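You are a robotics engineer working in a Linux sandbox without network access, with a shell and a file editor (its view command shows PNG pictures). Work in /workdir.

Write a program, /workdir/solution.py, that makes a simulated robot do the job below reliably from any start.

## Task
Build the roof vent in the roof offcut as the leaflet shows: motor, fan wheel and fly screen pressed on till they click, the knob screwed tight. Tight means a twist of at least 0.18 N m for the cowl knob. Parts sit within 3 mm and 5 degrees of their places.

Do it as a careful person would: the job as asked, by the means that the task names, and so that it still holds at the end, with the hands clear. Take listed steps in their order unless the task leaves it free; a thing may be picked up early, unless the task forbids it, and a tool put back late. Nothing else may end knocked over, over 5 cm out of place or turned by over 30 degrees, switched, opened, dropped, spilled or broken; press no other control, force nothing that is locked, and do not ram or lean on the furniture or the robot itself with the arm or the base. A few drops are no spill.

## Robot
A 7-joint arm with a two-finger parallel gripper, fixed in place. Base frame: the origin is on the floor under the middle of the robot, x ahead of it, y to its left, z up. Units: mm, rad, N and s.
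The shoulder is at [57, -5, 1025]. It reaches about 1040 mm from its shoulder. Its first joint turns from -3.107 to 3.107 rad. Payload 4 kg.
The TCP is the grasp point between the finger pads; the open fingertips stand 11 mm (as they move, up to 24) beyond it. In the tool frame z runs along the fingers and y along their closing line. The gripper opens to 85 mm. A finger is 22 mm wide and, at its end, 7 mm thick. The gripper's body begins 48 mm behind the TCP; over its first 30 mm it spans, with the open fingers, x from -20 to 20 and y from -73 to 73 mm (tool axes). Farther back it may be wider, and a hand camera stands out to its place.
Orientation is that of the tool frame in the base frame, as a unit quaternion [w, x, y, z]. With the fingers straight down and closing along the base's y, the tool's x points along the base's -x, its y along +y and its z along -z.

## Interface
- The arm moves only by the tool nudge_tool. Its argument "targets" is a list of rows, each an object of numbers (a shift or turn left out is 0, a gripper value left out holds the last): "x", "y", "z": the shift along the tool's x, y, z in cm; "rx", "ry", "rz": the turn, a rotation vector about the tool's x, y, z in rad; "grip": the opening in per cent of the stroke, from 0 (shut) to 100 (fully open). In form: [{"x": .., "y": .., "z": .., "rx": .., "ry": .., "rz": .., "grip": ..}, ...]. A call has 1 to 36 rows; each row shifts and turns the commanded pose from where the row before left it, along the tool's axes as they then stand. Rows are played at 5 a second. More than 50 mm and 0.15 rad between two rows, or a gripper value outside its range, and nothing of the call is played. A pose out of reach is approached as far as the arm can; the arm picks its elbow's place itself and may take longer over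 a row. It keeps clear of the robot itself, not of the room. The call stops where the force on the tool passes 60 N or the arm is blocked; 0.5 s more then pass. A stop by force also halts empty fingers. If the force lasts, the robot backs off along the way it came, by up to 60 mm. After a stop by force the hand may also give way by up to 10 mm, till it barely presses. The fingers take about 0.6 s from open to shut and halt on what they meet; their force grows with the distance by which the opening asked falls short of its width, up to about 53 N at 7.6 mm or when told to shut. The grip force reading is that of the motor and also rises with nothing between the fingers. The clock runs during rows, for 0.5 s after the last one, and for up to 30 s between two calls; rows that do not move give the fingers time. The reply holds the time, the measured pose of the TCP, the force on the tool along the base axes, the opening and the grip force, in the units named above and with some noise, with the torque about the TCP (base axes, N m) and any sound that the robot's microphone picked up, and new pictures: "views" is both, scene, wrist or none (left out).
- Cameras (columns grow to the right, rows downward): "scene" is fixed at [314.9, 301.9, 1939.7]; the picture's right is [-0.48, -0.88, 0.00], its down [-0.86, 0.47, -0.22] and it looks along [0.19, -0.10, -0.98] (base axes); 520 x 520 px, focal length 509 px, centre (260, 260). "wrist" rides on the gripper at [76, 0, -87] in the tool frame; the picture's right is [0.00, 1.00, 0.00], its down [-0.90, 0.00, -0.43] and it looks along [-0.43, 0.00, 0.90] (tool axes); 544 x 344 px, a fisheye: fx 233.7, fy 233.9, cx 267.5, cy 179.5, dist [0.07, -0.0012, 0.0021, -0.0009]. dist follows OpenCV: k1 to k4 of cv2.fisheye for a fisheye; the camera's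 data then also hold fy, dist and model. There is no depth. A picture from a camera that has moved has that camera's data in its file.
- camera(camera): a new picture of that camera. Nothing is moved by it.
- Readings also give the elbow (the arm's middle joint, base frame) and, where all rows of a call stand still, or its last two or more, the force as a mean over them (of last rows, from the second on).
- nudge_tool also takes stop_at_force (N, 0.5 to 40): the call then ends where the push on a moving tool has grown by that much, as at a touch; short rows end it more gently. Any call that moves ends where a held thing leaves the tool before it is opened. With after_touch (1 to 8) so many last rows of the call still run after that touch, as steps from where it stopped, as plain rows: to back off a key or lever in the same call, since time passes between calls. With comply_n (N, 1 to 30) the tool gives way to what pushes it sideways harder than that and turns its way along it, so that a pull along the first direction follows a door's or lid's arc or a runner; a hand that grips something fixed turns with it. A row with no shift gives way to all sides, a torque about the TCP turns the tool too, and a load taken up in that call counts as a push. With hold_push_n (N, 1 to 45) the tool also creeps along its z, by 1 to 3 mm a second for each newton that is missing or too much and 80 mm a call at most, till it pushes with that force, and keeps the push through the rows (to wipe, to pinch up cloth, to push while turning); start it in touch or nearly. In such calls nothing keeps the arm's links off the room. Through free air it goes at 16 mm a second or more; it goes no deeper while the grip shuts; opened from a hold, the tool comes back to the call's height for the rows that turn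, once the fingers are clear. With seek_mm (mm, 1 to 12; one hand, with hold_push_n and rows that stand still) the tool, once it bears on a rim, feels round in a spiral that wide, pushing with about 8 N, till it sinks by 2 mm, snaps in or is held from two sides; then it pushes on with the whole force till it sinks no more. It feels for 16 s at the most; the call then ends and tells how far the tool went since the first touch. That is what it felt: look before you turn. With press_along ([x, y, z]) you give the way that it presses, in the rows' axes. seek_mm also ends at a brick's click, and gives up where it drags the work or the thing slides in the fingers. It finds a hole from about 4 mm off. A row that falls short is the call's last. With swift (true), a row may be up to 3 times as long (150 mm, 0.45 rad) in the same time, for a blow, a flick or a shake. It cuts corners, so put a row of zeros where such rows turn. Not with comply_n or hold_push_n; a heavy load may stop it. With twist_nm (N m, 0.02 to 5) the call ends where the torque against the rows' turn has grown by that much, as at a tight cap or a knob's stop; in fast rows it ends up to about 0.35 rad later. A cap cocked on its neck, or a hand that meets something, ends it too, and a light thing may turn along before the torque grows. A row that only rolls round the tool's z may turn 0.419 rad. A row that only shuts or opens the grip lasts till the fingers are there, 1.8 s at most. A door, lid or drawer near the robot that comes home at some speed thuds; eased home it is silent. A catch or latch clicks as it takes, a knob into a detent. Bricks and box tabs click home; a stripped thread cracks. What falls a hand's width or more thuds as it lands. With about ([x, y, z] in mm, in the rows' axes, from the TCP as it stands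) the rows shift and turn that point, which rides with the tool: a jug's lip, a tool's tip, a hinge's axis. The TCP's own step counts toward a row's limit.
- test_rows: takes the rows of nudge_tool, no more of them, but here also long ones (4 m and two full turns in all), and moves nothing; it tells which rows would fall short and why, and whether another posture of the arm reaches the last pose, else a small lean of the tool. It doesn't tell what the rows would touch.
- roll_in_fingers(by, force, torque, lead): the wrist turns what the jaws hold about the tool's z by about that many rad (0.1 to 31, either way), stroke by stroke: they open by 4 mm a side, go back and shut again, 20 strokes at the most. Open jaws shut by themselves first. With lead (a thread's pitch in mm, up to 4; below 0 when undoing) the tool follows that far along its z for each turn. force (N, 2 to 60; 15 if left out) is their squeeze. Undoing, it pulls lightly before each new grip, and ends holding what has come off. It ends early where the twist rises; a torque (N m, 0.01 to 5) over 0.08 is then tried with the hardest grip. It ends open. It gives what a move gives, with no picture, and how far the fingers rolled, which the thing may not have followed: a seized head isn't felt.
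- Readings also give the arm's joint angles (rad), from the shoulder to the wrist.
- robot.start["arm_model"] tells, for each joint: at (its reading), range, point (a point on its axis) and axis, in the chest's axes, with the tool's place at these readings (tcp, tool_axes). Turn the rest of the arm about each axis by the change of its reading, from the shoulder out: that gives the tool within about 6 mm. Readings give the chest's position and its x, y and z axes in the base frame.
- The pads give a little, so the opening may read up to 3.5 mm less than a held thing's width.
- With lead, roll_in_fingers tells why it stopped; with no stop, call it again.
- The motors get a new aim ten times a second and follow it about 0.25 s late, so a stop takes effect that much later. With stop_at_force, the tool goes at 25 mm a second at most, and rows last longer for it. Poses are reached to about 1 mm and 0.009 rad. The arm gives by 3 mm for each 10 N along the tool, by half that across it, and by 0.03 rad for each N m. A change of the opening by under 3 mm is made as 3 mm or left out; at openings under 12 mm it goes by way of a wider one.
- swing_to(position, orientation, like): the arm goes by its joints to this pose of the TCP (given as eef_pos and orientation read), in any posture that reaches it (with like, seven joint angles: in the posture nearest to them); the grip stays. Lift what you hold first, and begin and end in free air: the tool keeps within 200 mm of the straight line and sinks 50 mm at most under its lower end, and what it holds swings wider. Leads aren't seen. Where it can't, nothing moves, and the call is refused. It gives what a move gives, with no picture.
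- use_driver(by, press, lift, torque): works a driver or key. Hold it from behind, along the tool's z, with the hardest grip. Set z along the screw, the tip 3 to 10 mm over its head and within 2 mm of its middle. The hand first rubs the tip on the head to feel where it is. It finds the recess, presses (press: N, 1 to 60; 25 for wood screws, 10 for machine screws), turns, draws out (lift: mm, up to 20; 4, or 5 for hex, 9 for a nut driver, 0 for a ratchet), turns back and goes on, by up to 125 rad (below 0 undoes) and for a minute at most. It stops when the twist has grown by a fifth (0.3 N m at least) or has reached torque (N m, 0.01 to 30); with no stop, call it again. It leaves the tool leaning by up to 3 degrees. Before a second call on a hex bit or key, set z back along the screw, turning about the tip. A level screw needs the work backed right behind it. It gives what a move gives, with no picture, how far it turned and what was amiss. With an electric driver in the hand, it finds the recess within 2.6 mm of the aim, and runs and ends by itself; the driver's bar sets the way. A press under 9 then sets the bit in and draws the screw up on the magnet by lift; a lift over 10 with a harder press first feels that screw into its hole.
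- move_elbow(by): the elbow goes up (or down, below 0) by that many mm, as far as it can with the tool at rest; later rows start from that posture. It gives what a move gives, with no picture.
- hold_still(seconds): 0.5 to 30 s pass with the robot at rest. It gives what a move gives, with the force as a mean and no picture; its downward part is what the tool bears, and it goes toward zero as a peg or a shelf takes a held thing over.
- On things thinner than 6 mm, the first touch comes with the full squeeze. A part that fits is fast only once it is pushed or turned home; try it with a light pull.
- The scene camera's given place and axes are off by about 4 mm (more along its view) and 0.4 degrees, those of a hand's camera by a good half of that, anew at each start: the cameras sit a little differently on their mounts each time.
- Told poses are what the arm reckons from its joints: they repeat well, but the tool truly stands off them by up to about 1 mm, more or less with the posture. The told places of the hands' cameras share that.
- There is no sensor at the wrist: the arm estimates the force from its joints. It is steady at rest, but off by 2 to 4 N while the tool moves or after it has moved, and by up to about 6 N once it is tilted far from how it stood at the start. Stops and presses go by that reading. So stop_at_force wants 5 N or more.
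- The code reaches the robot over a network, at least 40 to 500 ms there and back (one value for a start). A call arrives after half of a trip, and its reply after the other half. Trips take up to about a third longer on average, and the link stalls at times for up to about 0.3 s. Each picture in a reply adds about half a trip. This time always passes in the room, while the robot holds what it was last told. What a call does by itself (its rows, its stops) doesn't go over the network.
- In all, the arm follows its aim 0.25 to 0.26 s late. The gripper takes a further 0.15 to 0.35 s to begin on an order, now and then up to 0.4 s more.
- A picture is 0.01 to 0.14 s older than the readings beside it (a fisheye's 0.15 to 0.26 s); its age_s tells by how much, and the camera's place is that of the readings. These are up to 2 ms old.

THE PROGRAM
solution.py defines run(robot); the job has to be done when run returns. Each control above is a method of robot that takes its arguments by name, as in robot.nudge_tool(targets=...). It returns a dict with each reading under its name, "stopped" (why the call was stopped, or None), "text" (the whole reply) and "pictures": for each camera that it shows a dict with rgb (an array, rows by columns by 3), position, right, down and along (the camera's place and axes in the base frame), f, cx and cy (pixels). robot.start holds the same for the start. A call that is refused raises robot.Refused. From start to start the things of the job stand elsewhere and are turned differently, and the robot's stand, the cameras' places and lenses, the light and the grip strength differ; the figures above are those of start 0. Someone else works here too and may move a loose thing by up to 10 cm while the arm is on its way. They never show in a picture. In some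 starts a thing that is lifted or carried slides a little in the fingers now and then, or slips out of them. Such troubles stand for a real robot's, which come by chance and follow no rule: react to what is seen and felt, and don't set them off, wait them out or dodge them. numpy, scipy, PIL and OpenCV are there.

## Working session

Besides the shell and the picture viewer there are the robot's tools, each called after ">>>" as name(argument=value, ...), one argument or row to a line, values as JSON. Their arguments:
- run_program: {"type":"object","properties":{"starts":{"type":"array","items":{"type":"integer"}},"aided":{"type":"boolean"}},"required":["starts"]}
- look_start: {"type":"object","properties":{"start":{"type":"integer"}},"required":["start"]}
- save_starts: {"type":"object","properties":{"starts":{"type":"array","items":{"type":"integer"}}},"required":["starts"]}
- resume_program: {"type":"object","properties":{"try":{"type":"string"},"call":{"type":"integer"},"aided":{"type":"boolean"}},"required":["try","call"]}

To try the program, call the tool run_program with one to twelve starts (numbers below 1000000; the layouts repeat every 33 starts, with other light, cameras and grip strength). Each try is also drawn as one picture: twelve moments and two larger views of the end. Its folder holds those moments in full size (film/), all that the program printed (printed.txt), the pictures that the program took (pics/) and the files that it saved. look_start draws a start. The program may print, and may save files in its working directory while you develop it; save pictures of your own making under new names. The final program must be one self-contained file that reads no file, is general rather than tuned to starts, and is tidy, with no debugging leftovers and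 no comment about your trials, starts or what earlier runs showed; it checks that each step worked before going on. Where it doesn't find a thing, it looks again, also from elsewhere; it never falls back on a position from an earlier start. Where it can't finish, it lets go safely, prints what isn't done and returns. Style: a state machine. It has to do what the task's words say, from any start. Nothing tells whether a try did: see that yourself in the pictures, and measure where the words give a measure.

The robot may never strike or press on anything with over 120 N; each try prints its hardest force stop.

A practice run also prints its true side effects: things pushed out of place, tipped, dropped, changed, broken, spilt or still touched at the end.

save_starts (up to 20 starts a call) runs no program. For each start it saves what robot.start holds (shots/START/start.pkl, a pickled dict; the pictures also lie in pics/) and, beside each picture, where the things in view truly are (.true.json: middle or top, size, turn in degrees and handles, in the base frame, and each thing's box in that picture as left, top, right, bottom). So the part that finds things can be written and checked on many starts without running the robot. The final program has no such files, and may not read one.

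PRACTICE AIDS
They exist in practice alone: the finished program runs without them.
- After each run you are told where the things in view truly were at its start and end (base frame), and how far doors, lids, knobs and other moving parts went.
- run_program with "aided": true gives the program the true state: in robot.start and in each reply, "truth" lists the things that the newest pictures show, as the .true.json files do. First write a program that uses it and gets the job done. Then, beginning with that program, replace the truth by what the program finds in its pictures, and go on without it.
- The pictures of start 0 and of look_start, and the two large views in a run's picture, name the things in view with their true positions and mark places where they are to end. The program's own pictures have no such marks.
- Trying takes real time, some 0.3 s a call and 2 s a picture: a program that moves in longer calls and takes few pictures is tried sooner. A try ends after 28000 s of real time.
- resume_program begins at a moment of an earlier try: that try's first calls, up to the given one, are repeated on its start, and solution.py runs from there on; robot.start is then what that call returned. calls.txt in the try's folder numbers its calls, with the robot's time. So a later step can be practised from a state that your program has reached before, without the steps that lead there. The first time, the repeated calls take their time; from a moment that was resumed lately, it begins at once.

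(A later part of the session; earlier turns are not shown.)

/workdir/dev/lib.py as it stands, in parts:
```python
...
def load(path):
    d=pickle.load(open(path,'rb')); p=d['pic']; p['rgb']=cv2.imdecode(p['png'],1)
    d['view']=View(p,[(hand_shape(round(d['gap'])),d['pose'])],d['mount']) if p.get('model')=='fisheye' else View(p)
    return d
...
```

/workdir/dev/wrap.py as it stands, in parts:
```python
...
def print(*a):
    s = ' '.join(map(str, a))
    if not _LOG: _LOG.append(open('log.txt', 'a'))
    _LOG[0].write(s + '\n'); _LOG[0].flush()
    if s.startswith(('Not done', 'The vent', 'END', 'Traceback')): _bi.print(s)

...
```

```bash
cd /workdir; cat dev/log.sh dev/zoom.py dev/zt.py dev/lib.py; grep -n -A400 "INJECT cowl knob" runs/027_start140/log.txt | grep -E "==|fit cowl knob|FOUND|picture|plan " | cut -c1-230 | head -110
```

```text
#!/bin/bash
# log.sh run from-pattern lines
sed -n "/$2/,\$p" /workdir/runs/$1/log.txt | grep -v '    cpu\|picture v' | sed "s/stopped in row \([0-9]*\): the force on the tool changed.*/TOUCH \1/; s/'mean force: [^']*',\? \?//; s/\[\]$//; s/^ *//" | cut -c1-${4:-200} | head -${3:-60}
"""zoom.py cols half run:n[:t] ... : crops round the part, believed pose (or true place with :t)"""
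exec(open('/workdir/dev/lib.py').read())
ims=[]
for a in sys.argv[3:]:
    run,n,*r=a.split(':'); d=load(f'/workdir/runs/{run}/v{int(n):03d}.pkl'); v=d['view']; k=d['part']
    pose=d['pose']@d['held'] if d['held'] is not None else d['things'][k]
    sh=MOTOR_ON_SIDE if k=='fan motor' and tilt_of(pose)>1 else SHAPES[k]; h=int(sys.argv[2])
    ims.append(overlay(v,[] if r==['n'] else [(sh,pose)],220/h,crop_at(v,apply(pose,Z*10),h),text=f"{a} {d['state']}"))
tile(ims,int(sys.argv[1]))
"""zt.py cols half run:n[:partword] ... : crops round the true place of the part"""
exec(open('/workdir/dev/lib.py').read())
ims=[]
for a in sys.argv[3:]:
    run,n,*r=a.split(':'); d=load(f'/workdir/runs/{run}/v{int(n):03d}.pkl'); v=d['view']; k=next(x for x in d['truth'] if r[0] in x) if r else d['part']
    t=d['truth'].get(k); c=t['centre'] if t else d['things'][k][:3,3]; h=int(sys.argv[2])
    ims.append(overlay(v,[],150/h,crop_at(v,c,h),text=f"{a[-9:]} {d['state']} {t and t['tilt']}"))
tile(ims,int(sys.argv[1]))
import glob,pickle,json,time,sys
for _f in sorted(glob.glob('/workdir/src/[a-z]_*.py')): exec(compile(open(_f).read(),_f,'exec'),globals())
np.set_printoptions(precision=2,suppress=True,linewidth=200)
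SH=dict(seal=SEAL,body=BODY,motor=MOTOR_ON_SIDE,wheel=WHEEL,screen=SCREEN,cowl=COWL,knob=KNOB,offcut=OFFCUT,leaflet=LEAFLET)
def tdict(t):
    t=t['things'] if isinstance(t,dict) else t
    return {x['name'].split()[-1]:x for x in t or []}
def qR(q): return Rotation.from_quat([q[1],q[2],q[3],q[0]]).as_matrix()
def overlay(view,items,s=3,crop=None,text=''):
    im=cv2.resize(view.picture['rgb'][:,:,::-1],None,fx=s,fy=s,interpolation=cv2.INTER_CUBIC)
    for sh,pose in items:
        pts,px,n=view.edges(sh,pose)
        if len(px)==0: continue
        off,ok=view.nearest_edges(px,n,1.5)
        for u,o,k in zip(px,off,ok):
            cv2.circle(im,(int((u[0]+.5)*s*16-8),int((u[1]+.5)*s*16-8)),16,(0,255,0) if k and abs(o)<1 else (0,0,255),-1,cv2.LINE_AA,4)
    if crop: im=im[int(crop[1]*s):int(crop[3]*s),int(crop[0]*s):int(crop[2]*s)].copy()
    cv2.putText(im,text,(4,14),0,0.5,(0,255,255),1)
    return im
def tile(ims,cols,out='/tmp/a.png'):
    H=max(i.shape[0] for i in ims);W=max(i.shape[1] for i in ims); cols=min(cols,len(ims))
    M=np.zeros((H*((len(ims)+cols-1)//cols),W*cols,3),np.uint8)
    for k,i in enumerate(ims): M[k//cols*H:k//cols*H+i.shape[0],k%cols*W:k%cols*W+i.shape[1]]=i
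    cv2.imwrite(out,M)
SHAPES={s.name:s for s in (SEAL,BODY,MOTOR,WHEEL,SCREEN,COWL,KNOB,OFFCUT,LEAFLET)}
def load(path):
    d=pickle.load(open(path,'rb')); p=d['pic']; p['rgb']=cv2.imdecode(p['png'],1)
    d['view']=View(p,[(hand_shape(round(d['gap'])),d['pose'])],d['mount']) if p.get('model')=='fisheye' else View(p)
    return d
def crop_at(view,pt,half):
    u,v=view.project(np.asarray(pt,float)); u=np.clip(u,half,view.width-half); v=np.clip(v,half,view.height-half); return (int(u-half),int(v-half),int(u+half),int(v+half))
def case_setup(c):
    views=[]
    for d in c['ds']:
        p=dict(d['pic']); p['rgb']=cv2.imdecode(p['png'],1); views.append(View(p,[(hand_shape(round(d['gap'])),d['pose'])],d['mount']))
    d=c['ds'][0]; pl=Planner(pickle.load(open('/workdir/shots/0/start.pkl','rb'))); pl.level=d['level']
    pl.things={k:(MOTOR_ON_SIDE if k=='fan motor' and tilt_of(p)>1 else SHAPES[k],p) for k,p in d['things'].items() if k!=c['part']}
    for v in views: v.cover+=pl.things.values()
    part=next(p for p in PARTS if p.shape.name==c['part'])
    return views,pl,part,d['lost_at']
def centre_of(shape,pose): return apply(pose,Z*shape.skin[:,2].max()/2)
572-== slipped cowl knob t502 call 280
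576-== locate cowl knob t506 call 282
579-      [285] picture v069 wrist
581-      [287] picture v070 wrist
583-      [289] picture v071 wrist
584-FOUND v071 APPROACH c[539.4 -24.4 859.2] yaw 0.0 tilt 180.0 | true [540.0, -24.0, 859.0] yaw 31.0 tilt 180 err [-0.6 -0.4  0.2]
586-== approach cowl knob t525 call 289
589-      [292] picture v072 wrist
590-    fit cowl knob sup 0.91/58 c[539.7 -24.2 859.2] yaw 0.0 tilt 180.0 | true [540.0, -24.0, 859.0] yaw 31.0 tilt 180 err [-0.3 -0.2  0.2]
591-    plan pick [548. -38. 875.] lean 0.79 span 644 q[-0.4  1.   0.   1.  -0.5  1.7  2.5]
592-    plan put [465.   0. 882.] lean 0.78 span 585 q[-0.3  0.9  0.   1.3 -0.4  1.6 -0.4]
594-== reach cowl knob t548 call 292
596-      [294] picture v073 wrist
597-    fit cowl knob sup 0.79/58 c[540.3 -24.6 859.2] yaw 0.0 tilt 180.0 | true [540.0, -24.0, 859.0] yaw 31.0 tilt 180 err [ 0.3 -0.6  0.2]
600-      [297] picture v074 wrist
601-    fit cowl knob sup 0.71/58 c[539.8 -24.3 859.2] yaw 0.0 tilt 180.0 | true [540.0, -24.0, 859.0] yaw 31.0 tilt 180 err [-0.2 -0.3  0.2]
603-== grasp cowl knob t557 call 297
607-      [301] picture v075 wrist
608-    fit cowl knob sup 0.68/47 c[539.5 -24.6 879.4] yaw 0.0 tilt 180.0 | true [539.0, -24.0, 879.0] yaw 32.0 tilt 180 err [ 0.5 -0.6  0.4]
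609-    fit cowl knob sup 0.68/47 c[539.2 -24.2 878.1] yaw 0.2 tilt 178.3 | true [539.0, -24.0, 879.0] yaw 32.0 tilt 180 err [ 0.2 -0.2 -0.9]
610-    fit cowl knob sup 0.72/39 c[538.9 -23.8 877. ] yaw 0.0 tilt 174.5 | true [539.0, -24.0, 879.0] yaw 32.0 tilt 180 err [-0.1  0.2 -2. ]
612-== carry cowl knob t563 call 301
614-      [303] picture v076 wrist
615-    fit cowl knob sup 0.54/48 c[453.9  12.2 887. ] yaw -165.1 tilt 89.7 | true [455.0, 12.0, 886.0] yaw -135.0 tilt 90 err [-1.1  0.2  1. ]
616-    fit cowl knob sup 0.65/49 c[451.7  14.9 885.9] yaw -165.1 tilt 90.4 | true [455.0, 12.0, 886.0] yaw -135.0 tilt 90 err [-3.3  2.9 -0.1]
617-    fit cowl knob sup 0.80/49 c[449.6  16.9 884.8] yaw -165.2 tilt 94.3 | true [455.0, 12.0, 886.0] yaw -135.0 tilt 90 err [-5.4  4.9 -1.2]
623-== next_part cowl knob t578 call 307
625-== approach cowl knob t578 call 307
628-      [310] picture v077 wrist
629-    fit cowl knob sup 0.71/68 c[451.   -1.1 866.1] yaw 132.5 tilt 90.0 | true [451.0, -1.0, 866.0] yaw -139.0 tilt 86 err [-0.  -0.1  0.1]
630-    fit cowl knob sup 0.75/61 c[449.7  -0.4 866.1] yaw -43.6 tilt 90.0 | true [451.0, -1.0, 866.0] yaw -139.0 tilt 86 err [-1.3  0.6  0.1]
631-    fit cowl knob sup 0.72/67 c[451.4  -1.  866.1] yaw 129.9 tilt 90.0 | true [451.0, -1.0, 866.0] yaw -139.0 tilt 86 err [ 0.4 -0.   0.1]
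632-    plan pick [462. -12. 882.] lean 0.78 span 588 q[-0.3  0.9  0.   1.3 -0.3  1.7 -0.4]
633-    plan put [444.  14. 876.] lean 0.79 span 377 q[ 0.6  0.6  0.   2.1  1.   1.  -2.6]
635-== reach cowl knob t583 call 310
637-      [312] picture v078 wrist
638-    fit cowl knob sup 0.49/67 c[448.9  -0.1 866.1] yaw -45.6 tilt 90.0 | true [451.0, -1.0, 866.0] yaw -139.0 tilt 86 err [-2.1  0.9  0.1]
641-      [315] picture v079 wrist
642-    fit cowl knob sup 0.59/71 c[449.3  -0.2 866.1] yaw -46.7 tilt 90.0 | true [451.0, -1.0, 866.0] yaw -139.0 tilt 86 err [-1.7  0.8  0.1]
644-== grasp cowl knob t591 call 315
649-      [320] picture v080 wrist
650-    fit cowl knob sup 0.58/59 c[450.2  -0.8 884.5] yaw -47.1 tilt 90.0 | true [451.0, -1.0, 885.0] yaw -139.0 tilt 86 err [-0.8  0.2 -0.5]
651-    fit cowl knob sup 0.64/61 c[450.7  -1.5 884.4] yaw -45.0 tilt 86.9 | true [451.0, -1.0, 885.0] yaw -139.0 tilt 86 err [-0.3 -0.5 -0.6]
652-    fit cowl knob sup 0.78/49 c[443.1   6.6 882.6] yaw -47.4 tilt 110.1 | true [451.0, -1.0, 885.0] yaw -139.0 tilt 86 err [-7.9  7.6 -2.4]
654-== carry cowl knob t598 call 320
657-      [323] picture v081 wrist
658-    fit cowl knob sup 0.53/58 c[449.3   0.1 879. ] yaw -66.8 tilt 0.3 | true [450.0, 0.0, 881.0] yaw -112.0 tilt 176 err [-0.7  0.1 -2. ]
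659-    fit cowl knob sup 0.47/59 c[449.4  -0.2 882.6] yaw -69.0 tilt 1.4 | true [450.0, 0.0, 881.0] yaw -112.0 tilt 176 err [-0.6 -0.2  1.6]
660-    fit cowl knob sup 0.68/47 c[449.6  -1.1 876.6] yaw -68.7 tilt 19.6 | true [450.0, 0.0, 881.0] yaw -112.0 tilt 176 err [-0.4 -1.1 -4.4]
666-== next_part cowl knob t614 call 327
668-== approach cowl knob t614 call 327
671-      [330] picture v082 wrist
672-    fit cowl knob sup 0.69/48 c[451.   -0.3 859.2] yaw -67.5 tilt 0.0 | true [451.0, 0.0, 859.0] yaw -113.0 tilt 180 err [-0.  -0.3  0.2]
673-    plan pick [453.  16. 875.] lean 0.79 span 487 q[ 0.5  0.7  0.   1.7  0.6  1.3 -2.6]
674-    plan put [462. -12. 882.] lean 0.78 span 586 q[-0.3  0.9  0.   1.3 -0.3  1.6 -0.4]
676-== reach cowl knob t619 call 330
678-      [332] picture v083 wrist
679-    fit cowl knob sup 0.72/58 c[450.    0.1 859.2] yaw -67.5 tilt 180.0 | true [451.0, 0.0, 859.0] yaw -113.0 tilt 180 err [-1.   0.1  0.2]
682-      [335] picture v084 wrist
683-    fit cowl knob sup 0.69/58 c[450.7  -0.5 859.2] yaw -67.5 tilt 180.0 | true [451.0, 0.0, 859.0] yaw -113.0 tilt 180 err [-0.3 -0.5  0.2]
685-== grasp cowl knob t628 call 335
690-      [340] picture v085 wrist
691-    fit cowl knob sup 0.57/46 c[450.5   0.4 877.7] yaw -67.5 tilt 179.9 | true [451.0, 0.0, 879.0] yaw -113.0 tilt 180 err [-0.5  0.4 -1.3]
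692-    fit cowl knob sup 0.76/46 c[450.6  -0.4 875.6] yaw -67.5 tilt 177.6 | true [451.0, 0.0, 879.0] yaw -113.0 tilt 180 err [-0.4 -0.4 -3.4]
693-    fit cowl knob sup 0.68/38 c[450.6  -0.2 875.8] yaw -67.7 tilt 178.2 | true [451.0, 0.0, 879.0] yaw -113.0 tilt 180 err [-0.4 -0.2 -3.2]
695-== carry cowl knob t634 call 340
697-      [342] picture v086 wrist
698-    fit cowl knob sup 0.85/46 c[451.4  -0.7 886.6] yaw -15.4 tilt 89.8 | true [454.0, -3.0, 887.0] yaw -144.0 tilt 87 err [-2.6  2.3 -0.4]
699-    fit cowl knob sup 0.79/38 c[450.7  -0.1 886.6] yaw -15.4 tilt 90.4 | true [454.0, -3.0, 887.0] yaw -144.0 tilt 87 err [-3.3  2.9 -0.4]
700-    fit cowl knob sup 0.76/38 c[450.1   0.5 886.3] yaw -15.5 tilt 92.6 | true [454.0, -3.0, 887.0] yaw -144.0 tilt 87 err [-3.9  3.5 -0.7]
706-== next_part cowl knob t647 call 346
708-== approach cowl knob t647 call 346
711-      [349] picture v087 wrist
712-    fit cowl knob sup 0.66/67 c[450.5  -5.2 866.1] yaw 132.8 tilt 90.0 | true [451.0, -5.0, 866.0] yaw -135.0 tilt 90 err [-0.5 -0.2  0.1]
713-    fit cowl knob sup 0.71/62 c[448.7  -3.7 866.1] yaw -45.5 tilt 90.0 | true [451.0, -5.0, 866.0] yaw -135.0 tilt 90 err [-2.3  1.3  0.1]
714-    fit cowl knob sup 0.66/68 c[450.6  -5.1 866.1] yaw 131.2 tilt 90.0 | true [451.0, -5.0, 866.0] yaw -135.0 tilt 90 err [-0.4 -0.1  0.1]
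715-    plan pick [460. -16. 882.] lean 0.78 span 584 q[-0.3  0.9  0.   1.3 -0.3  1.6 -0.4]
716-    plan put [444.  14. 876.] lean 0.79 span 377 q[ 0.6  0.6  0.   2.1  1.   1.  -2.6]
718-== reach cowl knob t652 call 349
720-      [351] picture v088 wrist
721-    fit cowl knob sup 0.58/67 c[449.9  -5.5 866.1] yaw -46.3 tilt 90.0 | true [451.0, -5.0, 866.0] yaw -135.0 tilt 90 err [-1.1 -0.5  0.1]
724-      [354] picture v089 wrist
725-    fit cowl knob sup 0.60/70 c[448.4  -3.7 866.1] yaw -48.8 tilt 90.0 | true [451.0, -5.0, 866.0] yaw -135.0 tilt 90 err [-2.6  1.3  0.1]
727-== grasp cowl knob t660 call 354
732-      [359] picture v090 wrist
733-    fit cowl knob sup 0.49/59 c[448.1  -3.7 885.8] yaw -49.1 tilt 90.0 | true [450.0, -5.0, 886.0] yaw -135.0 tilt 90 err [-1.9  1.3 -0.2]
734-    fit cowl knob sup 0.65/62 c[446.2  -0.5 884.4] yaw -51.0 tilt 87.6 | true [450.0, -5.0, 886.0] yaw -135.0 tilt 90 err [-3.8  4.5 -1.6]
735-    fit cowl knob sup 0.71/48 c[444.9   1.2 883.2] yaw -48.3 tilt 110.2 | true [450.0, -5.0, 886.0] yaw -135.0 tilt 90 err [-5.1  6.2 -2.8]
737-== carry cowl knob t667 call 359
739-      [361] picture v091 wrist
740-    fit cowl knob sup 0.57/60 c[449.4  -1.3 879.9] yaw -70.2 tilt 1.4 | true [450.0, -1.0, 883.0] yaw -68.0 tilt 176 err [-0.6 -0.3 -3.1]
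741-    fit cowl knob sup 0.60/58 c[449.7  -1.8 878.2] yaw -66.2 tilt 1.1 | true [450.0, -1.0, 883.0] yaw -68.0 tilt 176 err [-0.3 -0.8 -4.8]
742-    fit cowl knob sup 0.62/48 c[450.   -2.8 875.9] yaw -70.2 tilt 18.8 | true [450.0, -1.0, 883.0] yaw -68.0 tilt 176 err [ 0.  -1.8 -7.1]
748-== next_part cowl knob t680 call 365
750-== approach cowl knob t680 call 365
753-      [368] picture v092 wrist
754-    fit cowl knob sup 0.83/48 c[451.4  -0.6 859.2] yaw -67.5 tilt 0.0 | true [451.0, 0.0, 859.0] yaw -67.0 tilt 180 err [ 0.4 -0.6  0.2]
755-    plan pick [445.  14. 875.] lean 0.79 span 378 q[ 0.6  0.6  0.   2.1  1.   1.  -2.6]
756-    plan put [463. -12. 882.] lean 0.78 span 586 q[-0.3  0.9  0.   1.3 -0.3  1.6 -0.4]
758-== reach cowl knob t685 call 368
760-      [370] picture v093 wrist
761-    fit cowl knob sup 0.74/58 c[450.9  -0.7 859.2] yaw -67.5 tilt 180.0 | true [451.0, 0.0, 859.0] yaw -67.0 tilt 180 err [-0.1 -0.7  0.2]
764-      [373] picture v094 wrist
765-    fit cowl knob sup 0.67/58 c[450.7  -0.2 859.2] yaw -67.5 tilt 180.0 | true [451.0, 0.0, 859.0] yaw -67.0 tilt 180 err [-0.3 -0.2  0.2]
767-== grasp cowl knob t693 call 373
771-      [377] picture v095 wrist
772-    fit cowl knob sup 0.58/48 c[450.   -0.2 878.5] yaw -67.4 tilt 179.9 | true [451.0, 0.0, 879.0] yaw -67.0 tilt 180 err [-1.  -0.2 -0.5]
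773-    fit cowl knob sup 0.80/46 c[450.6  -1.1 875.5] yaw -67.6 tilt 177.5 | true [451.0, 0.0, 879.0] yaw -67.0 tilt 180 err [-0.4 -1.1 -3.5]
774-    fit cowl knob sup 0.78/45 c[451.1  -2.1 871.8] yaw -68.1 tilt 170.6 | true [451.0, 0.0, 879.0] yaw -67.0 tilt 180 err [ 0.1 -2.1 -7.2]
776-== carry cowl knob t699 call 377
```

```bash
cd /workdir; python3 dev/zoom.py 4 36 027_start140:77:n 027_start140:77 027_start140:78:n 027_start140:79:n 027_start140:87:n 027_start140:87 027_start140:80:n 027_start140:81:n
```

```text
(no output)
```

View /tmp/a.png

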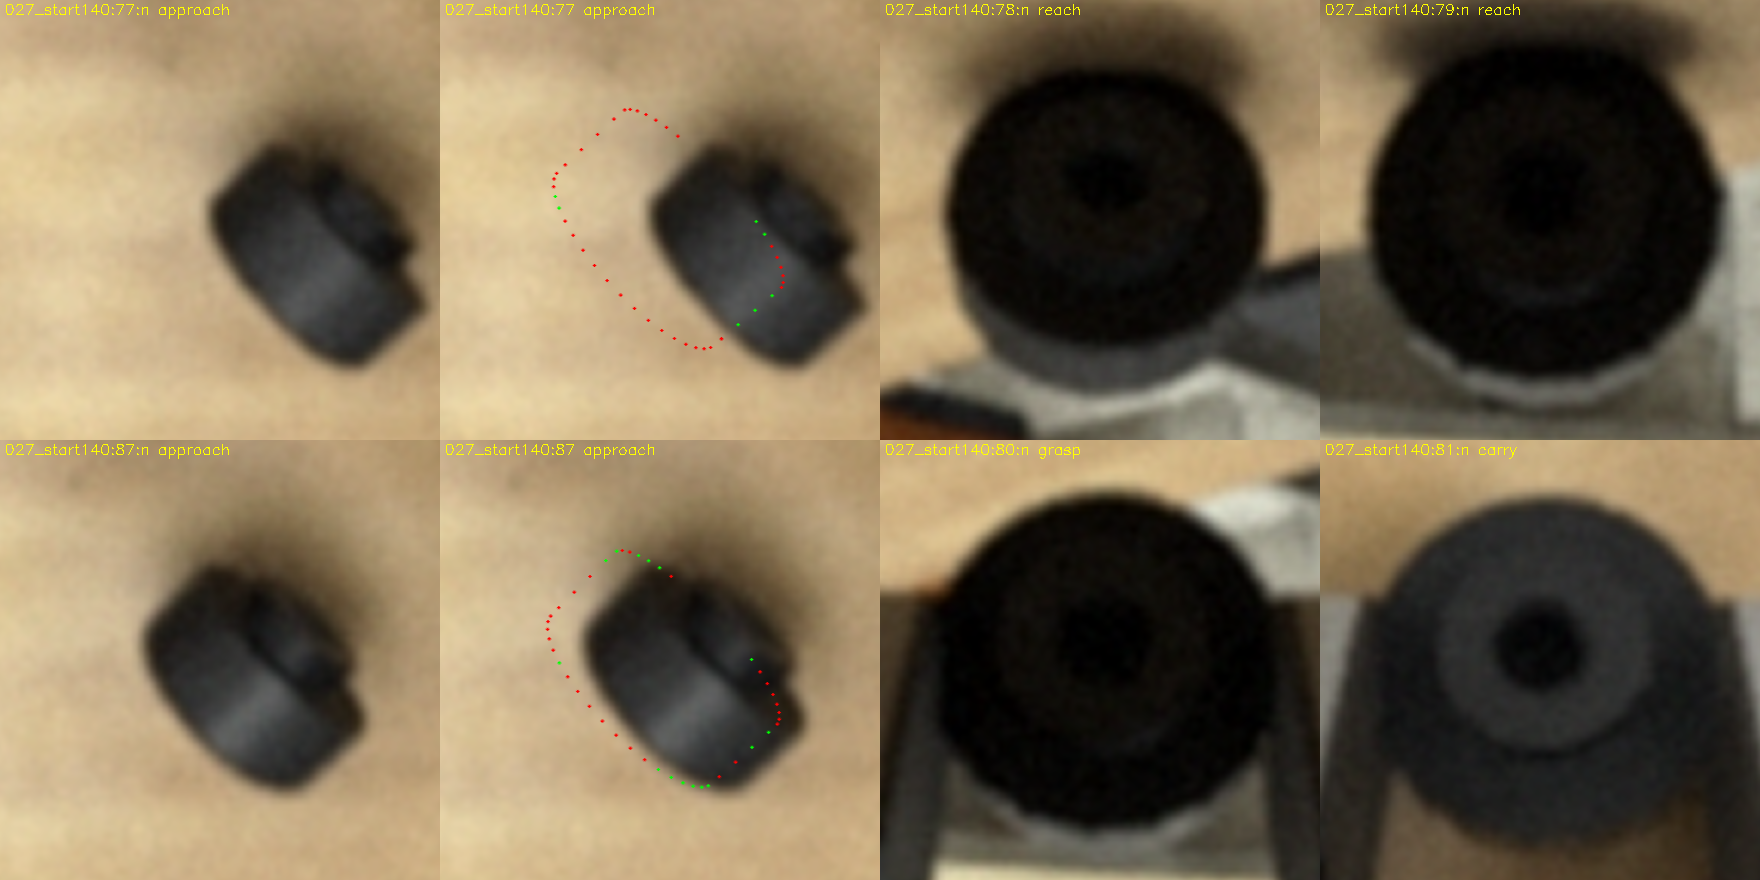

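```bash
cd /workdir; cat > dev/kn.py <<'E'
exec(open('/workdir/dev/lib.py').read())
out=[]
for f in sorted(glob.glob('/workdir/runs/02[3-7]*/v*.pkl')):
    d=pickle.load(open(f,'rb'))
    t=d['truth'].get('cowl knob')
    if t and d['part']=='cowl knob' and d['held'] is None and 80<t['tilt']<100 and d['state'] in('approach','locate') and d['pic'].get('model'):
        out.append(f); print(f,d['state'],t)
pickle.dump(out,open('/tmp/kn.pkl','wb'))
E
python3 dev/kn.py | cut -c1-260; cat shots/0/pics/*scene.true.json | python3 -c "
import json,sys
d=json.load(sys.stdin); d=d['things'] if isinstance(d,dict) else d
print([x for x in d if 'knob' in x['name']])"
```

```text
/workdir/runs/024_start112/v100.pkl locate {'name': 'cowl knob', 'centre': [492.0, -219.0, 866.0], 'size': [32.0, 32.0, 19.0], 'yaw': -61.0, 'tilt': 90, 'foot_top_z': [844.0, 888.0]}
/workdir/runs/024_start112/v101.pkl locate {'name': 'cowl knob', 'centre': [492.0, -219.0, 866.0], 'size': [32.0, 32.0, 19.0], 'yaw': -61.0, 'tilt': 90, 'foot_top_z': [844.0, 888.0]}
/workdir/runs/024_start112/v102.pkl locate {'name': 'cowl knob', 'centre': [492.0, -219.0, 866.0], 'size': [32.0, 32.0, 19.0], 'yaw': -61.0, 'tilt': 90, 'foot_top_z': [844.0, 888.0]}
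/workdir/runs/024_start112/v105.pkl locate {'name': 'cowl knob', 'centre': [492.0, -219.0, 866.0], 'size': [32.0, 32.0, 19.0], 'yaw': -61.0, 'tilt': 90, 'foot_top_z': [844.0, 888.0]}
/workdir/runs/024_start112/v106.pkl locate {'name': 'cowl knob', 'centre': [492.0, -219.0, 866.0], 'size': [32.0, 32.0, 19.0], 'yaw': -61.0, 'tilt': 90, 'foot_top_z': [844.0, 888.0]}
/workdir/runs/024_start112/v107.pkl locate {'name': 'cowl knob', 'centre': [492.0, -219.0, 866.0], 'size': [32.0, 32.0, 19.0], 'yaw': -61.0, 'tilt': 90, 'foot_top_z': [844.0, 888.0]}
/workdir/runs/024_start112/v108.pkl approach {'name': 'cowl knob', 'centre': [492.0, -219.0, 866.0], 'size': [32.0, 32.0, 19.0], 'yaw': -61.0, 'tilt': 90, 'foot_top_z': [844.0, 888.0]}
/workdir/runs/024_start114/v188.pkl locate {'name': 'cowl knob', 'centre': [844.0, 158.0, 866.0], 'size': [32.0, 32.0, 19.0], 'yaw': 100.0, 'tilt': 90, 'foot_top_z': [847.0, 885.0]}
/workdir/runs/024_start114/v189.pkl locate {'name': 'cowl knob', 'centre': [844.0, 158.0, 866.0], 'size': [32.0, 32.0, 19.0], 'yaw': 100.0, 'tilt': 90, 'foot_top_z': [847.0, 885.0]}
/workdir/runs/024_start114/v190.pkl locate {'name': 'cowl knob', 'centre': [844.0, 158.0, 866.0], 'size': [32.0, 32.0, 19.0], 'yaw': 100.0, 'tilt': 90, 'foot_top_z': [847.0, 885.0]}
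/workdir/runs/024_start114/v191.pkl approach {'name': 'cowl knob', 'centre': [844.0, 158.0, 866.0], 'size': [32.0, 32.0, 19.0], 'yaw': 100.0, 'tilt': 90, 'foot_top_z': [847.0, 885.0]}
/workdir/runs/024_start114/v192.pkl locate {'name': 'cowl knob', 'centre': [844.0, 158.0, 866.0], 'size': [32.0, 32.0, 19.0], 'yaw': 100.0, 'tilt': 90, 'foot_top_z': [847.0, 885.0]}
/workdir/runs/024_start114/v193.pkl locate {'name': 'cowl knob', 'centre': [844.0, 158.0, 866.0], 'size': [32.0, 32.0, 19.0], 'yaw': 100.0, 'tilt': 90, 'foot_top_z': [847.0, 885.0]}
/workdir/runs/024_start114/v194.pkl locate {'name': 'cowl knob', 'centre': [844.0, 158.0, 866.0], 'size': [32.0, 32.0, 19.0], 'yaw': 100.0, 'tilt': 90, 'foot_top_z': [847.0, 885.0]}
/workdir/runs/024_start114/v195.pkl approach {'name': 'cowl knob', 'centre': [844.0, 158.0, 866.0], 'size': [32.0, 32.0, 19.0], 'yaw': 100.0, 'tilt': 90, 'foot_top_z': [847.0, 885.0]}
/workdir/runs/024_start114/v196.pkl locate {'name': 'cowl knob', 'centre': [844.0, 158.0, 866.0], 'size': [32.0, 32.0, 19.0], 'yaw': 100.0, 'tilt': 90, 'foot_top_z': [847.0, 885.0]}
/workdir/runs/024_start114/v197.pkl locate {'name': 'cowl knob', 'centre': [844.0, 158.0, 866.0], 'size': [32.0, 32.0, 19.0], 'yaw': 100.0, 'tilt': 90, 'foot_top_z': [847.0, 885.0]}
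/workdir/runs/024_start114/v198.pkl locate {'name': 'cowl knob', 'centre': [844.0, 158.0, 866.0], 'size': [32.0, 32.0, 19.0], 'yaw': 100.0, 'tilt': 90, 'foot_top_z': [847.0, 885.0]}
/workdir/runs/024_start114/v199.pkl approach {'name': 'cowl knob', 'centre': [844.0, 158.0, 866.0], 'size': [32.0, 32.0, 19.0], 'yaw': 100.0, 'tilt': 90, 'foot_top_z': [847.0, 885.0]}
/workdir/runs/024_start114/v200.pkl locate {'name': 'cowl knob', 'centre': [844.0, 158.0, 866.0], 'size': [32.0, 32.0, 19.0], 'yaw': 100.0, 'tilt': 90, 'foot_top_z': [847.0, 885.0]}
/workdir/runs/024_start114/v201.pkl locate {'name': 'cowl knob', 'centre': [844.0, 158.0, 866.0], 'size': [32.0, 32.0, 19.0], 'yaw': 100.0, 'tilt': 90, 'foot_top_z': [847.0, 885.0]}
/workdir/runs/024_start114/v202.pkl locate {'name': 'cowl knob', 'centre': [844.0, 158.0, 866.0], 'size': [32.0, 32.0, 19.0], 'yaw': 100.0, 'tilt': 90, 'foot_top_z': [847.0, 885.0]}
/workdir/runs/024_start114/v203.pkl approach {'name': 'cowl knob', 'centre': [844.0, 158.0, 866.0], 'size': [32.0, 32.0, 19.0], 'yaw': 100.0, 'tilt': 90, 'foot_top_z': [847.0, 885.0]}
/workdir/runs/024_start114/v204.pkl locate {'name': 'cowl knob', 'centre': [844.0, 158.0, 866.0], 'size': [32.0, 32.0, 19.0], 'yaw': 100.0, 'tilt': 90, 'foot_top_z': [847.0, 885.0]}
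/workdir/runs/024_start114/v205.pkl locate {'name': 'cowl knob', 'centre': [844.0, 158.0, 866.0], 'size': [32.0, 32.0, 19.0], 'yaw': 100.0, 'tilt': 90, 'foot_top_z': [847.0, 885.0]}
/workdir/runs/024_start114/v206.pkl locate {'name': 'cowl knob', 'centre': [844.0, 158.0, 866.0], 'size': [32.0, 32.0, 19.0], 'yaw': 100.0, 'tilt': 90, 'foot_top_z': [847.0, 885.0]}
/workdir/runs/024_start114/v207.pkl approach {'name': 'cowl knob', 'centre': [844.0, 158.0, 866.0], 'size': [32.0, 32.0, 19.0], 'yaw': 100.0, 'tilt': 90, 'foot_top_z': [847.0, 885.0]}
/workdir/runs/024_start114/v208.pkl locate {'name': 'cowl knob', 'centre': [844.0, 158.0, 866.0], 'size': [32.0, 32.0, 19.0], 'yaw': 100.0, 'tilt': 90, 'foot_top_z': [847.0, 885.0]}
/workdir/runs/024_start114/v209.pkl locate {'name': 'cowl knob', 'centre': [844.0, 158.0, 866.0], 'size': [32.0, 32.0, 19.0], 'yaw': 100.0, 'tilt': 90, 'foot_top_z': [847.0, 885.0]}
/workdir/runs/024_start114/v210.pkl locate {'name': 'cowl knob', 'centre': [844.0, 158.0, 866.0], 'size': [32.0, 32.0, 19.0], 'yaw': 100.0, 'tilt': 90, 'foot_top_z': [847.0, 885.0]}
/workdir/runs/024_start114/v211.pkl approach {'name': 'cowl knob', 'centre': [844.0, 158.0, 866.0], 'size': [32.0, 32.0, 19.0], 'yaw': 100.0, 'tilt': 90, 'foot_top_z': [847.0, 885.0]}
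/workdir/runs/024_start114/v212.pkl locate {'name': 'cowl knob', 'centre': [844.0, 158.0, 866.0], 'size': [32.0, 32.0, 19.0], 'yaw': 100.0, 'tilt': 90, 'foot_top_z': [847.0, 885.0]}
/workdir/runs/024_start114/v213.pkl locate {'name': 'cowl knob', 'centre': [844.0, 158.0, 866.0], 'size': [32.0, 32.0, 19.0], 'yaw': 100.0, 'tilt': 90, 'foot_top_z': [847.0, 885.0]}
/workdir/runs/024_start114/v214.pkl locate {'name': 'cowl knob', 'centre': [844.0, 158.0, 866.0], 'size': [32.0, 32.0, 19.0], 'yaw': 100.0, 'tilt': 90, 'foot_top_z': [847.0, 885.0]}
/workdir/runs/024_start114/v215.pkl approach {'name': 'cowl knob', 'centre': [844.0, 158.0, 866.0], 'size': [32.0, 32.0, 19.0], 'yaw': 100.0, 'tilt': 90, 'foot_top_z': [847.0, 885.0]}
/workdir/runs/024_start114/v216.pkl locate {'name': 'cowl knob', 'centre': [844.0, 158.0, 866.0], 'size': [32.0, 32.0, 19.0], 'yaw': 100.0, 'tilt': 90, 'foot_top_z': [847.0, 885.0]}
/workdir/runs/024_start114/v217.pkl locate {'name': 'cowl knob', 'centre': [844.0, 158.0, 866.0], 'size': [32.0, 32.0, 19.0], 'yaw': 100.0, 'tilt': 90, 'foot_top_z': [847.0, 885.0]}
/workdir/runs/024_start114/v218.pkl locate {'name': 'cowl knob', 'centre': [844.0, 158.0, 866.0], 'size': [32.0, 32.0, 19.0], 'yaw': 100.0, 'tilt': 90, 'foot_top_z': [847.0, 885.0]}
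/workdir/runs/024_start114/v219.pkl approach {'name': 'cowl knob', 'centre': [844.0, 158.0, 866.0], 'size': [32.0, 32.0, 19.0], 'yaw': 100.0, 'tilt': 90, 'foot_top_z': [847.0, 885.0]}
/workdir/runs/024_start114/v220.pkl locate {'name': 'cowl knob', 'centre': [844.0, 158.0, 866.0], 'size': [32.0, 32.0, 19.0], 'yaw': 100.0, 'tilt': 90, 'foot_top_z': [847.0, 885.0]}
/workdir/runs/024_start114/v221.pkl locate {'name': 'cowl knob', 'centre': [844.0, 158.0, 866.0], 'size': [32.0, 32.0, 19.0], 'yaw': 100.0, 'tilt': 90, 'foot_top_z': [847.0, 885.0]}
/workdir/runs/024_start114/v222.pkl locate {'name': 'cowl knob', 'centre': [844.0, 158.0, 866.0], 'size': [32.0, 32.0, 19.0], 'yaw': 100.0, 'tilt': 90, 'foot_top_z': [847.0, 885.0]}
/workdir/runs/024_start114/v223.pkl approach {'name': 'cowl knob', 'centre': [844.0, 158.0, 866.0], 'size': [32.0, 32.0, 19.0], 'yaw': 100.0, 'tilt': 90, 'foot_top_z': [847.0, 885.0]}
/workdir/runs/024_start114/v224.pkl locate {'name': 'cowl knob', 'centre': [844.0, 158.0, 866.0], 'size': [32.0, 32.0, 19.0], 'yaw': 100.0, 'tilt': 90, 'foot_top_z': [847.0, 885.0]}
/workdir/runs/024_start114/v225.pkl locate {'name': 'cowl knob', 'centre': [844.0, 158.0, 866.0], 'size': [32.0, 32.0, 19.0], 'yaw': 100.0, 'tilt': 90, 'foot_top_z': [847.0, 885.0]}
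/workdir/runs/024_start114/v226.pkl locate {'name': 'cowl knob', 'centre': [844.0, 158.0, 866.0], 'size': [32.0, 32.0, 19.0], 'yaw': 100.0, 'tilt': 90, 'foot_top_z': [847.0, 885.0]}
/workdir/runs/024_start114/v227.pkl approach {'name': 'cowl knob', 'centre': [844.0, 158.0, 866.0], 'size': [32.0, 32.0, 19.0], 'yaw': 100.0, 'tilt': 90, 'foot_top_z': [847.0, 885.0]}
/workdir/runs/024_start114/v228.pkl locate {'name': 'cowl knob', 'centre': [844.0, 158.0, 866.0], 'size': [32.0, 32.0, 19.0], 'yaw': 100.0, 'tilt': 90, 'foot_top_z': [847.0, 885.0]}
/workdir/runs/024_start114/v229.pkl locate {'name': 'cowl knob', 'centre': [844.0, 158.0, 866.0], 'size': [32.0, 32.0, 19.0], 'yaw': 100.0, 'tilt': 90, 'foot_top_z': [847.0, 885.0]}
/workdir/runs/024_start114/v230.pkl locate {'name': 'cowl knob', 'centre': [844.0, 158.0, 866.0], 'size': [32.0, 32.0, 19.0], 'yaw': 100.0, 'tilt': 90, 'foot_top_z': [847.0, 885.0]}
/workdir/runs/024_start114/v231.pkl approach {'name': 'cowl knob', 'centre': [844.0, 158.0, 866.0], 'size': [32.0, 32.0, 19.0], 'yaw': 100.0, 'tilt': 90, 'foot_top_z': [847.0, 885.0]}
/workdir/runs/024_start114/v232.pkl locate {'name': 'cowl knob', 'centre': [844.0, 158.0, 866.0], 'size': [32.0, 32.0, 19.0], 'yaw': 100.0, 'tilt': 90, 'foot_top_z': [847.0, 885.0]}
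/workdir/runs/024_start114/v233.pkl locate {'name': 'cowl knob', 'centre': [844.0, 158.0, 866.0], 'size': [32.0, 32.0, 19.0], 'yaw': 100.0, 'tilt': 90, 'foot_top_z': [847.0, 885.0]}
/workdir/runs/024_start114/v234.pkl locate {'name': 'cowl knob', 'centre': [844.0, 158.0, 866.0], 'size': [32.0, 32.0, 19.0], 'yaw': 100.0, 'tilt': 90, 'foot_top_z': [847.0, 885.0]}
/workdir/runs/024_start114/v235.pkl approach {'name': 'cowl knob', 'centre': [844.0, 158.0, 866.0], 'size': [32.0, 32.0, 19.0], 'yaw': 100.0, 'tilt': 90, 'foot_top_z': [847.0, 885.0]}
/workdir/runs/024_start114/v236.pkl locate {'name': 'cowl knob', 'centre': [844.0, 158.0, 866.0], 'size': [32.0, 32.0, 19.0], 'yaw': 100.0, 'tilt': 90, 'foot_top_z': [847.0, 885.0]}
/workdir/runs/024_start114/v237.pkl locate {'name': 'cowl knob', 'centre': [844.0, 158.0, 866.0], 'size': [32.0, 32.0, 19.0], 'yaw': 100.0, 'tilt': 90, 'foot_top_z': [847.0, 885.0]}
/workdir/runs/024_start114/v238.pkl locate {'name': 'cowl knob', 'centre': [844.0, 158.0, 866.0], 'size': [32.0, 32.0, 19.0], 'yaw': 100.0, 'tilt': 90, 'foot_top_z': [847.0, 885.0]}
/workdir/runs/024_start114/v239.pkl approach {'name': 'cowl knob', 'centre': [844.0, 158.0, 866.0], 'size': [32.0, 32.0, 19.0], 'yaw': 100.0, 'tilt': 90, 'foot_top_z': [847.0, 885.0]}
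/workdir/runs/024_start114/v240.pkl locate {'name': 'cowl knob', 'centre': [844.0, 158.0, 866.0], 'size': [32.0, 32.0, 19.0], 'yaw': 100.0, 'tilt': 90, 'foot_top_z': [847.0, 885.0]}
/workdir/runs/024_start114/v241.pkl locate {'name': 'cowl knob', 'centre': [844.0, 158.0, 866.0], 'size': [32.0, 32.0, 19.0], 'yaw': 100.0, 'tilt': 90, 'foot_top_z': [847.0, 885.0]}
/workdir/runs/024_start114/v242.pkl locate {'name': 'cowl knob', 'centre': [844.0, 158.0, 866.0], 'size': [32.0, 32.0, 19.0], 'yaw': 100.0, 'tilt': 90, 'foot_top_z': [847.0, 885.0]}
/workdir/runs/024_start114/v243.pkl approach {'name': 'cowl knob', 'centre': [844.0, 158.0, 866.0], 'size': [32.0, 32.0, 19.0], 'yaw': 100.0, 'tilt': 90, 'foot_top_z': [847.0, 885.0]}
/workdir/runs/024_start119/v094.pkl locate {'name': 'cowl knob', 'centre': [708.0, 602.0, 866.0], 'size': [32.0, 32.0, 19.0], 'yaw': -87.0, 'tilt': 90, 'foot_top_z': [844.0, 888.0]}
/workdir/runs/024_start119/v095.pkl locate {'name': 'cowl knob', 'centre': [708.0, 602.0, 866.0], 'size': [32.0, 32.0, 19.0], 'yaw': -87.0, 'tilt': 90, 'foot_top_z': [844.0, 888.0]}
/workdir/runs/024_start119/v096.pkl locate {'name': 'cowl knob', 'centre': [708.0, 602.0, 866.0], 'size': [32.0, 32.0, 19.0], 'yaw': -87.0, 'tilt': 90, 'foot_top_z': [844.0, 888.0]}
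/workdir/runs/024_start119/v099.pkl locate {'name': 'cowl knob', 'centre': [708.0, 602.0, 866.0], 'size': [32.0, 32.0, 19.0], 'yaw': -87.0, 'tilt': 90, 'foot_top_z': [844.0, 888.0]}
/workdir/runs/024_start119/v100.pkl locate {'name': 'cowl knob', 'centre': [708.0, 602.0, 866.0], 'size': [32.0, 32.0, 19.0], 'yaw': -87.0, 'tilt': 90, 'foot_top_z': [844.0, 888.0]}
/workdir/runs/024_start119/v101.pkl locate {'name': 'cowl knob', 'centre': [708.0, 602.0, 866.0], 'size': [32.0, 32.0, 19.0], 'yaw': -87.0, 'tilt': 90, 'foot_top_z': [844.0, 888.0]}
/workdir/runs/024_start119/v102.pkl approach {'name': 'cowl knob', 'centre': [708.0, 602.0, 866.0], 'size': [32.0, 32.0, 19.0], 'yaw': -87.0, 'tilt': 90, 'foot_top_z': [844.0, 888.0]}
/workdir/runs/024_start119/v103.pkl locate {'name': 'cowl knob', 'centre': [708.0, 602.0, 866.0], 'size': [32.0, 32.0, 19.0], 'yaw': -87.0, 'tilt': 90, 'foot_top_z': [844.0, 888.0]}
/workdir/runs/024_start119/v104.pkl locate {'name': 'cowl knob', 'centre': [708.0, 602.0, 866.0], 'size': [32.0, 32.0, 19.0], 'yaw': -87.0, 'tilt': 90, 'foot_top_z': [844.0, 888.0]}
/workdir/runs/024_start119/v105.pkl locate {'name': 'cowl knob', 'centre': [708.0, 602.0, 866.0], 'size': [32.0, 32.0, 19.0], 'yaw': -87.0, 'tilt': 90, 'foot_top_z': [844.0, 888.0]}
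/workdir/runs/024_start119/v106.pkl approach {'name': 'cowl knob', 'centre': [708.0, 602.0, 866.0], 'size': [32.0, 32.0, 19.0], 'yaw': -87.0, 'tilt': 90, 'foot_top_z': [844.0, 888.0]}
/workdir/runs/024_start119/v107.pkl locate {'name': 'cowl knob', 'centre': [708.0, 602.0, 866.0], 'size': [32.0, 32.0, 19.0], 'yaw': -87.0, 'tilt': 90, 'foot_top_z': [844.0, 888.0]}
/workdir/runs/024_start119/v108.pkl locate {'name': 'cowl knob', 'centre': [708.0, 602.0, 866.0], 'size': [32.0, 32.0, 19.0], 'yaw': -87.0, 'tilt': 90, 'foot_top_z': [844.0, 888.0]}
/workdir/runs/024_start119/v109.pkl locate {'name': 'cowl knob', 'centre': [708.0, 602.0, 866.0], 'size': [32.0, 32.0, 19.0], 'yaw': -87.0, 'tilt': 90, 'foot_top_z': [844.0, 888.0]}
/workdir/runs/024_start119/v110.pkl approach {'name': 'cowl knob', 'centre': [708.0, 602.0, 866.0], 'size': [32.0, 32.0, 19.0], 'yaw': -87.0, 'tilt': 90, 'foot_top_z': [844.0, 888.0]}
/workdir/runs/024_start119/v111.pkl locate {'name': 'cowl knob', 'centre': [708.0, 602.0, 866.0], 'size': [32.0, 32.0, 19.0], 'yaw': -87.0, 'tilt': 90, 'foot_top_z': [844.0, 888.0]}
/workdir/runs/024_start119/v112.pkl locate {'name': 'cowl knob', 'centre': [708.0, 602.0, 866.0], 'size': [32.0, 32.0, 19.0], 'yaw': -87.0, 'tilt': 90, 'foot_top_z': [844.0, 888.0]}
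/workdir/runs/024_start119/v113.pkl locate {'name': 'cowl knob', 'centre': [708.0, 602.0, 866.0], 'size': [32.0, 32.0, 19.0], 'yaw': -87.0, 'tilt': 90, 'foot_top_z': [844.0, 888.0]}
/workdir/runs/024_start119/v114.pkl approach {'name': 'cowl knob', 'centre': [708.0, 602.0, 866.0], 'size': [32.0, 32.0, 19.0], 'yaw': -87.0, 'tilt': 90, 'foot_top_z': [844.0, 888.0]}
/workdir/runs/025_start127/v137.pkl approach {'name': 'cowl knob', 'centre': [522.0, -89.0, 866.0], 'size': [32.0, 32.0, 19.0], 'yaw': -158.0, 'tilt': 90, 'foot_top_z': [846.0, 886.0]}
/workdir/runs/025_start127/v147.pkl approach {'name': 'cowl knob', 'centre': [514.0, -100.0, 866.0], 'size': [32.0, 32.0, 19.0], 'yaw': 22.0, 'tilt': 90, 'foot_top_z': [850.0, 882.0]}
/workdir/runs/025_start127/v157.pkl approach {'name': 'cowl knob', 'centre': [519.0, -95.0, 866.0], 'size': [32.0, 32.0, 19.0], 'yaw': -158.0, 'tilt': 90, 'foot_top_z': [848.0, 884.0]}
/workdir/runs/025_start127/v167.pkl approach {'name': 'cowl knob', 'centre': [522.0, -90.0, 866.0], 'size': [32.0, 32.0, 19.0], 'yaw': -158.0, 'tilt': 90, 'foot_top_z': [848.0, 884.0]}
/workdir/runs/025_start132/v099.pkl approach {'name': 'cowl knob', 'centre': [667.0, -172.0, 866.0], 'size': [32.0, 32.0, 19.0], 'yaw': 158.0, 'tilt': 90, 'foot_top_z': [844.0, 888.0]}
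/workdir/runs/025_start132/v100.pkl locate {'name': 'cowl knob', 'centre': [667.0, -172.0, 866.0], 'size': [32.0, 32.0, 19.0], 'yaw': 158.0, 'tilt': 90, 'foot_top_z': [844.0, 888.0]}
/workdir/runs/025_start132/v101.pkl locate {'name': 'cowl knob', 'centre': [667.0, -172.0, 866.0], 'size': [32.0, 32.0, 19.0], 'yaw': 158.0, 'tilt': 90, 'foot_top_z': [844.0, 888.0]}
/workdir/runs/025_start132/v102.pkl locate {'name': 'cowl knob', 'centre': [667.0, -172.0, 866.0], 'size': [32.0, 32.0, 19.0], 'yaw': 158.0, 'tilt': 90, 'foot_top_z': [844.0, 888.0]}
/workdir/runs/025_start132/v103.pkl approach {'name': 'cowl knob', 'centre': [667.0, -172.0, 866.0], 'size': [32.0, 32.0, 19.0], 'yaw': 158.0, 'tilt': 90, 'foot_top_z': [844.0, 888.0]}
/workdir/runs/027_start137/v149.pkl approach {'name': 'cowl knob', 'centre': [549.0, 0.0, 866.0], 'size': [32.0, 32.0, 19.0], 'yaw': -135.0, 'tilt': 90, 'foot_top_z': [849.0, 884.0]}
/workdir/runs/027_start137/v159.pkl approach {'name': 'cowl knob', 'centre': [543.0, -4.0, 866.0], 'size': [32.0, 32.0, 19.0], 'yaw': -135.0, 'tilt': 90, 'foot_top_z': [843.0, 889.0]}
/workdir/runs/027_start137/v169.pkl approach {'name': 'cowl knob', 'centre': [541.0, -9.0, 866.0], 'size': [32.0, 32.0, 19.0], 'yaw': -135.0, 'tilt': 90, 'foot_top_z': [849.0, 883.0]}
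/workdir/runs/027_start137/v179.pkl approach {'name': 'cowl knob', 'centre': [542.0, -5.0, 866.0], 'size': [32.0, 32.0, 19.0], 'yaw': -135.0, 'tilt': 90, 'foot_top_z': [843.0, 889.0]}
/workdir/runs/027_start137/v189.pkl approach {'name': 'cowl knob', 'centre': [541.0, -2.0, 866.0], 'size': [32.0, 32.0, 19.0], 'yaw': 45.0, 'tilt': 90, 'foot_top_z': [847.0, 885.0]}
/workdir/runs/027_start139/v092.pkl approach {'name': 'cowl knob', 'centre': [460.0, -60.0, 866.0], 'size': [32.0, 32.0, 19.0], 'yaw': 23.0, 'tilt': 90, 'foot_top_z': [848.0, 884.0]}
/workdir/runs/027_start139/v102.pkl approach {'name': 'cowl knob', 'centre': [462.0, -64.0, 866.0], 'size': [32.0, 32.0, 19.0], 'yaw': 22.0, 'tilt': 90, 'foot_top_z': [843.0, 889.0]}
/workdir/runs/027_start139/v112.pkl approach {'name': 'cowl knob', 'centre': [467.0, -60.0, 866.0], 'size': [32.0, 32.0, 19.0], 'yaw': 22.0, 'tilt': 90, 'foot_top_z': [850.0, 882.0]}
/workdir/runs/027_start139/v122.pkl approach {'name': 'cowl knob', 'centre': [463.0, -61.0, 866.0], 'size': [32.0, 32.0, 19.0], 'yaw': -158.0, 'tilt': 90, 'foot_top_z': [846.0, 886.0]}
/workdir/runs/027_start140/v077.pkl approach {'name': 'cowl knob', 'centre': [451.0, -1.0, 866.0], 'size': [32.0, 32.0, 19.0], 'yaw': -139.0, 'tilt': 86, 'foot_top_z': [843.0, 889.0]}
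/workdir/runs/027_start140/v087.pkl approach {'name': 'cowl knob', 'centre': [451.0, -5.0, 866.0], 'size': [32.0, 32.0, 19.0], 'yaw': -135.0, 'tilt': 90, 'foot_top_z': [850.0, 882.0]}
/workdir/runs/027_start140/v097.pkl approach {'name': 'cowl knob', 'centre': [453.0, -4.0, 866.0], 'size': [32.0, 32.0, 19.0], 'yaw': 45.0, 'tilt': 90, 'foot_top_z': [848.0, 884.0]}
/workdir/runs/027_start140/v107.pkl approach {'name': 'cowl knob', 'centre': [453.0, -6.0, 866.0], 'size': [32.0, 32.0, 19.0], 'yaw': 46.0, 'tilt': 90, 'foot_top_z': [844.0, 889.0]}
/workdir/runs/027_start140/v117.pkl approach {'name': 'cowl knob', 'centre': [447.0, -10.0, 866.0], 'size': [32.0, 32.0, 19.0], 'yaw': 45.0, 'tilt': 90, 'foot_top_z': [849.0, 883.0]}
/workdir/runs/027_start142/v172.pkl approach {'name': 'cowl knob', 'centre': [509.0, -115.0, 866.0], 'size': [32.0, 32.0, 19.0], 'yaw': -157.0, 'tilt': 90, 'foot_top_z': [848.0, 884.0]}
/workdir/runs/027_start142/v182.pkl approach {'name': 'cowl knob', 'centre': [519.0, -120.0, 866.0], 'size': [32.0, 32.0, 19.0], 'yaw': -158.0, 'tilt': 90, 'foot_top_z': [845.0, 888.0]}
[{'name': 'cowl knob', 'centre': [670.0, -170.0, 859.0], 'size': [32.0, 32.0, 19.0], 'yaw': 87.0, 'tilt': 0, 'foot_top_z': [850.0, 869.0], 'box': [357, 129, 372, 144]}]
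```

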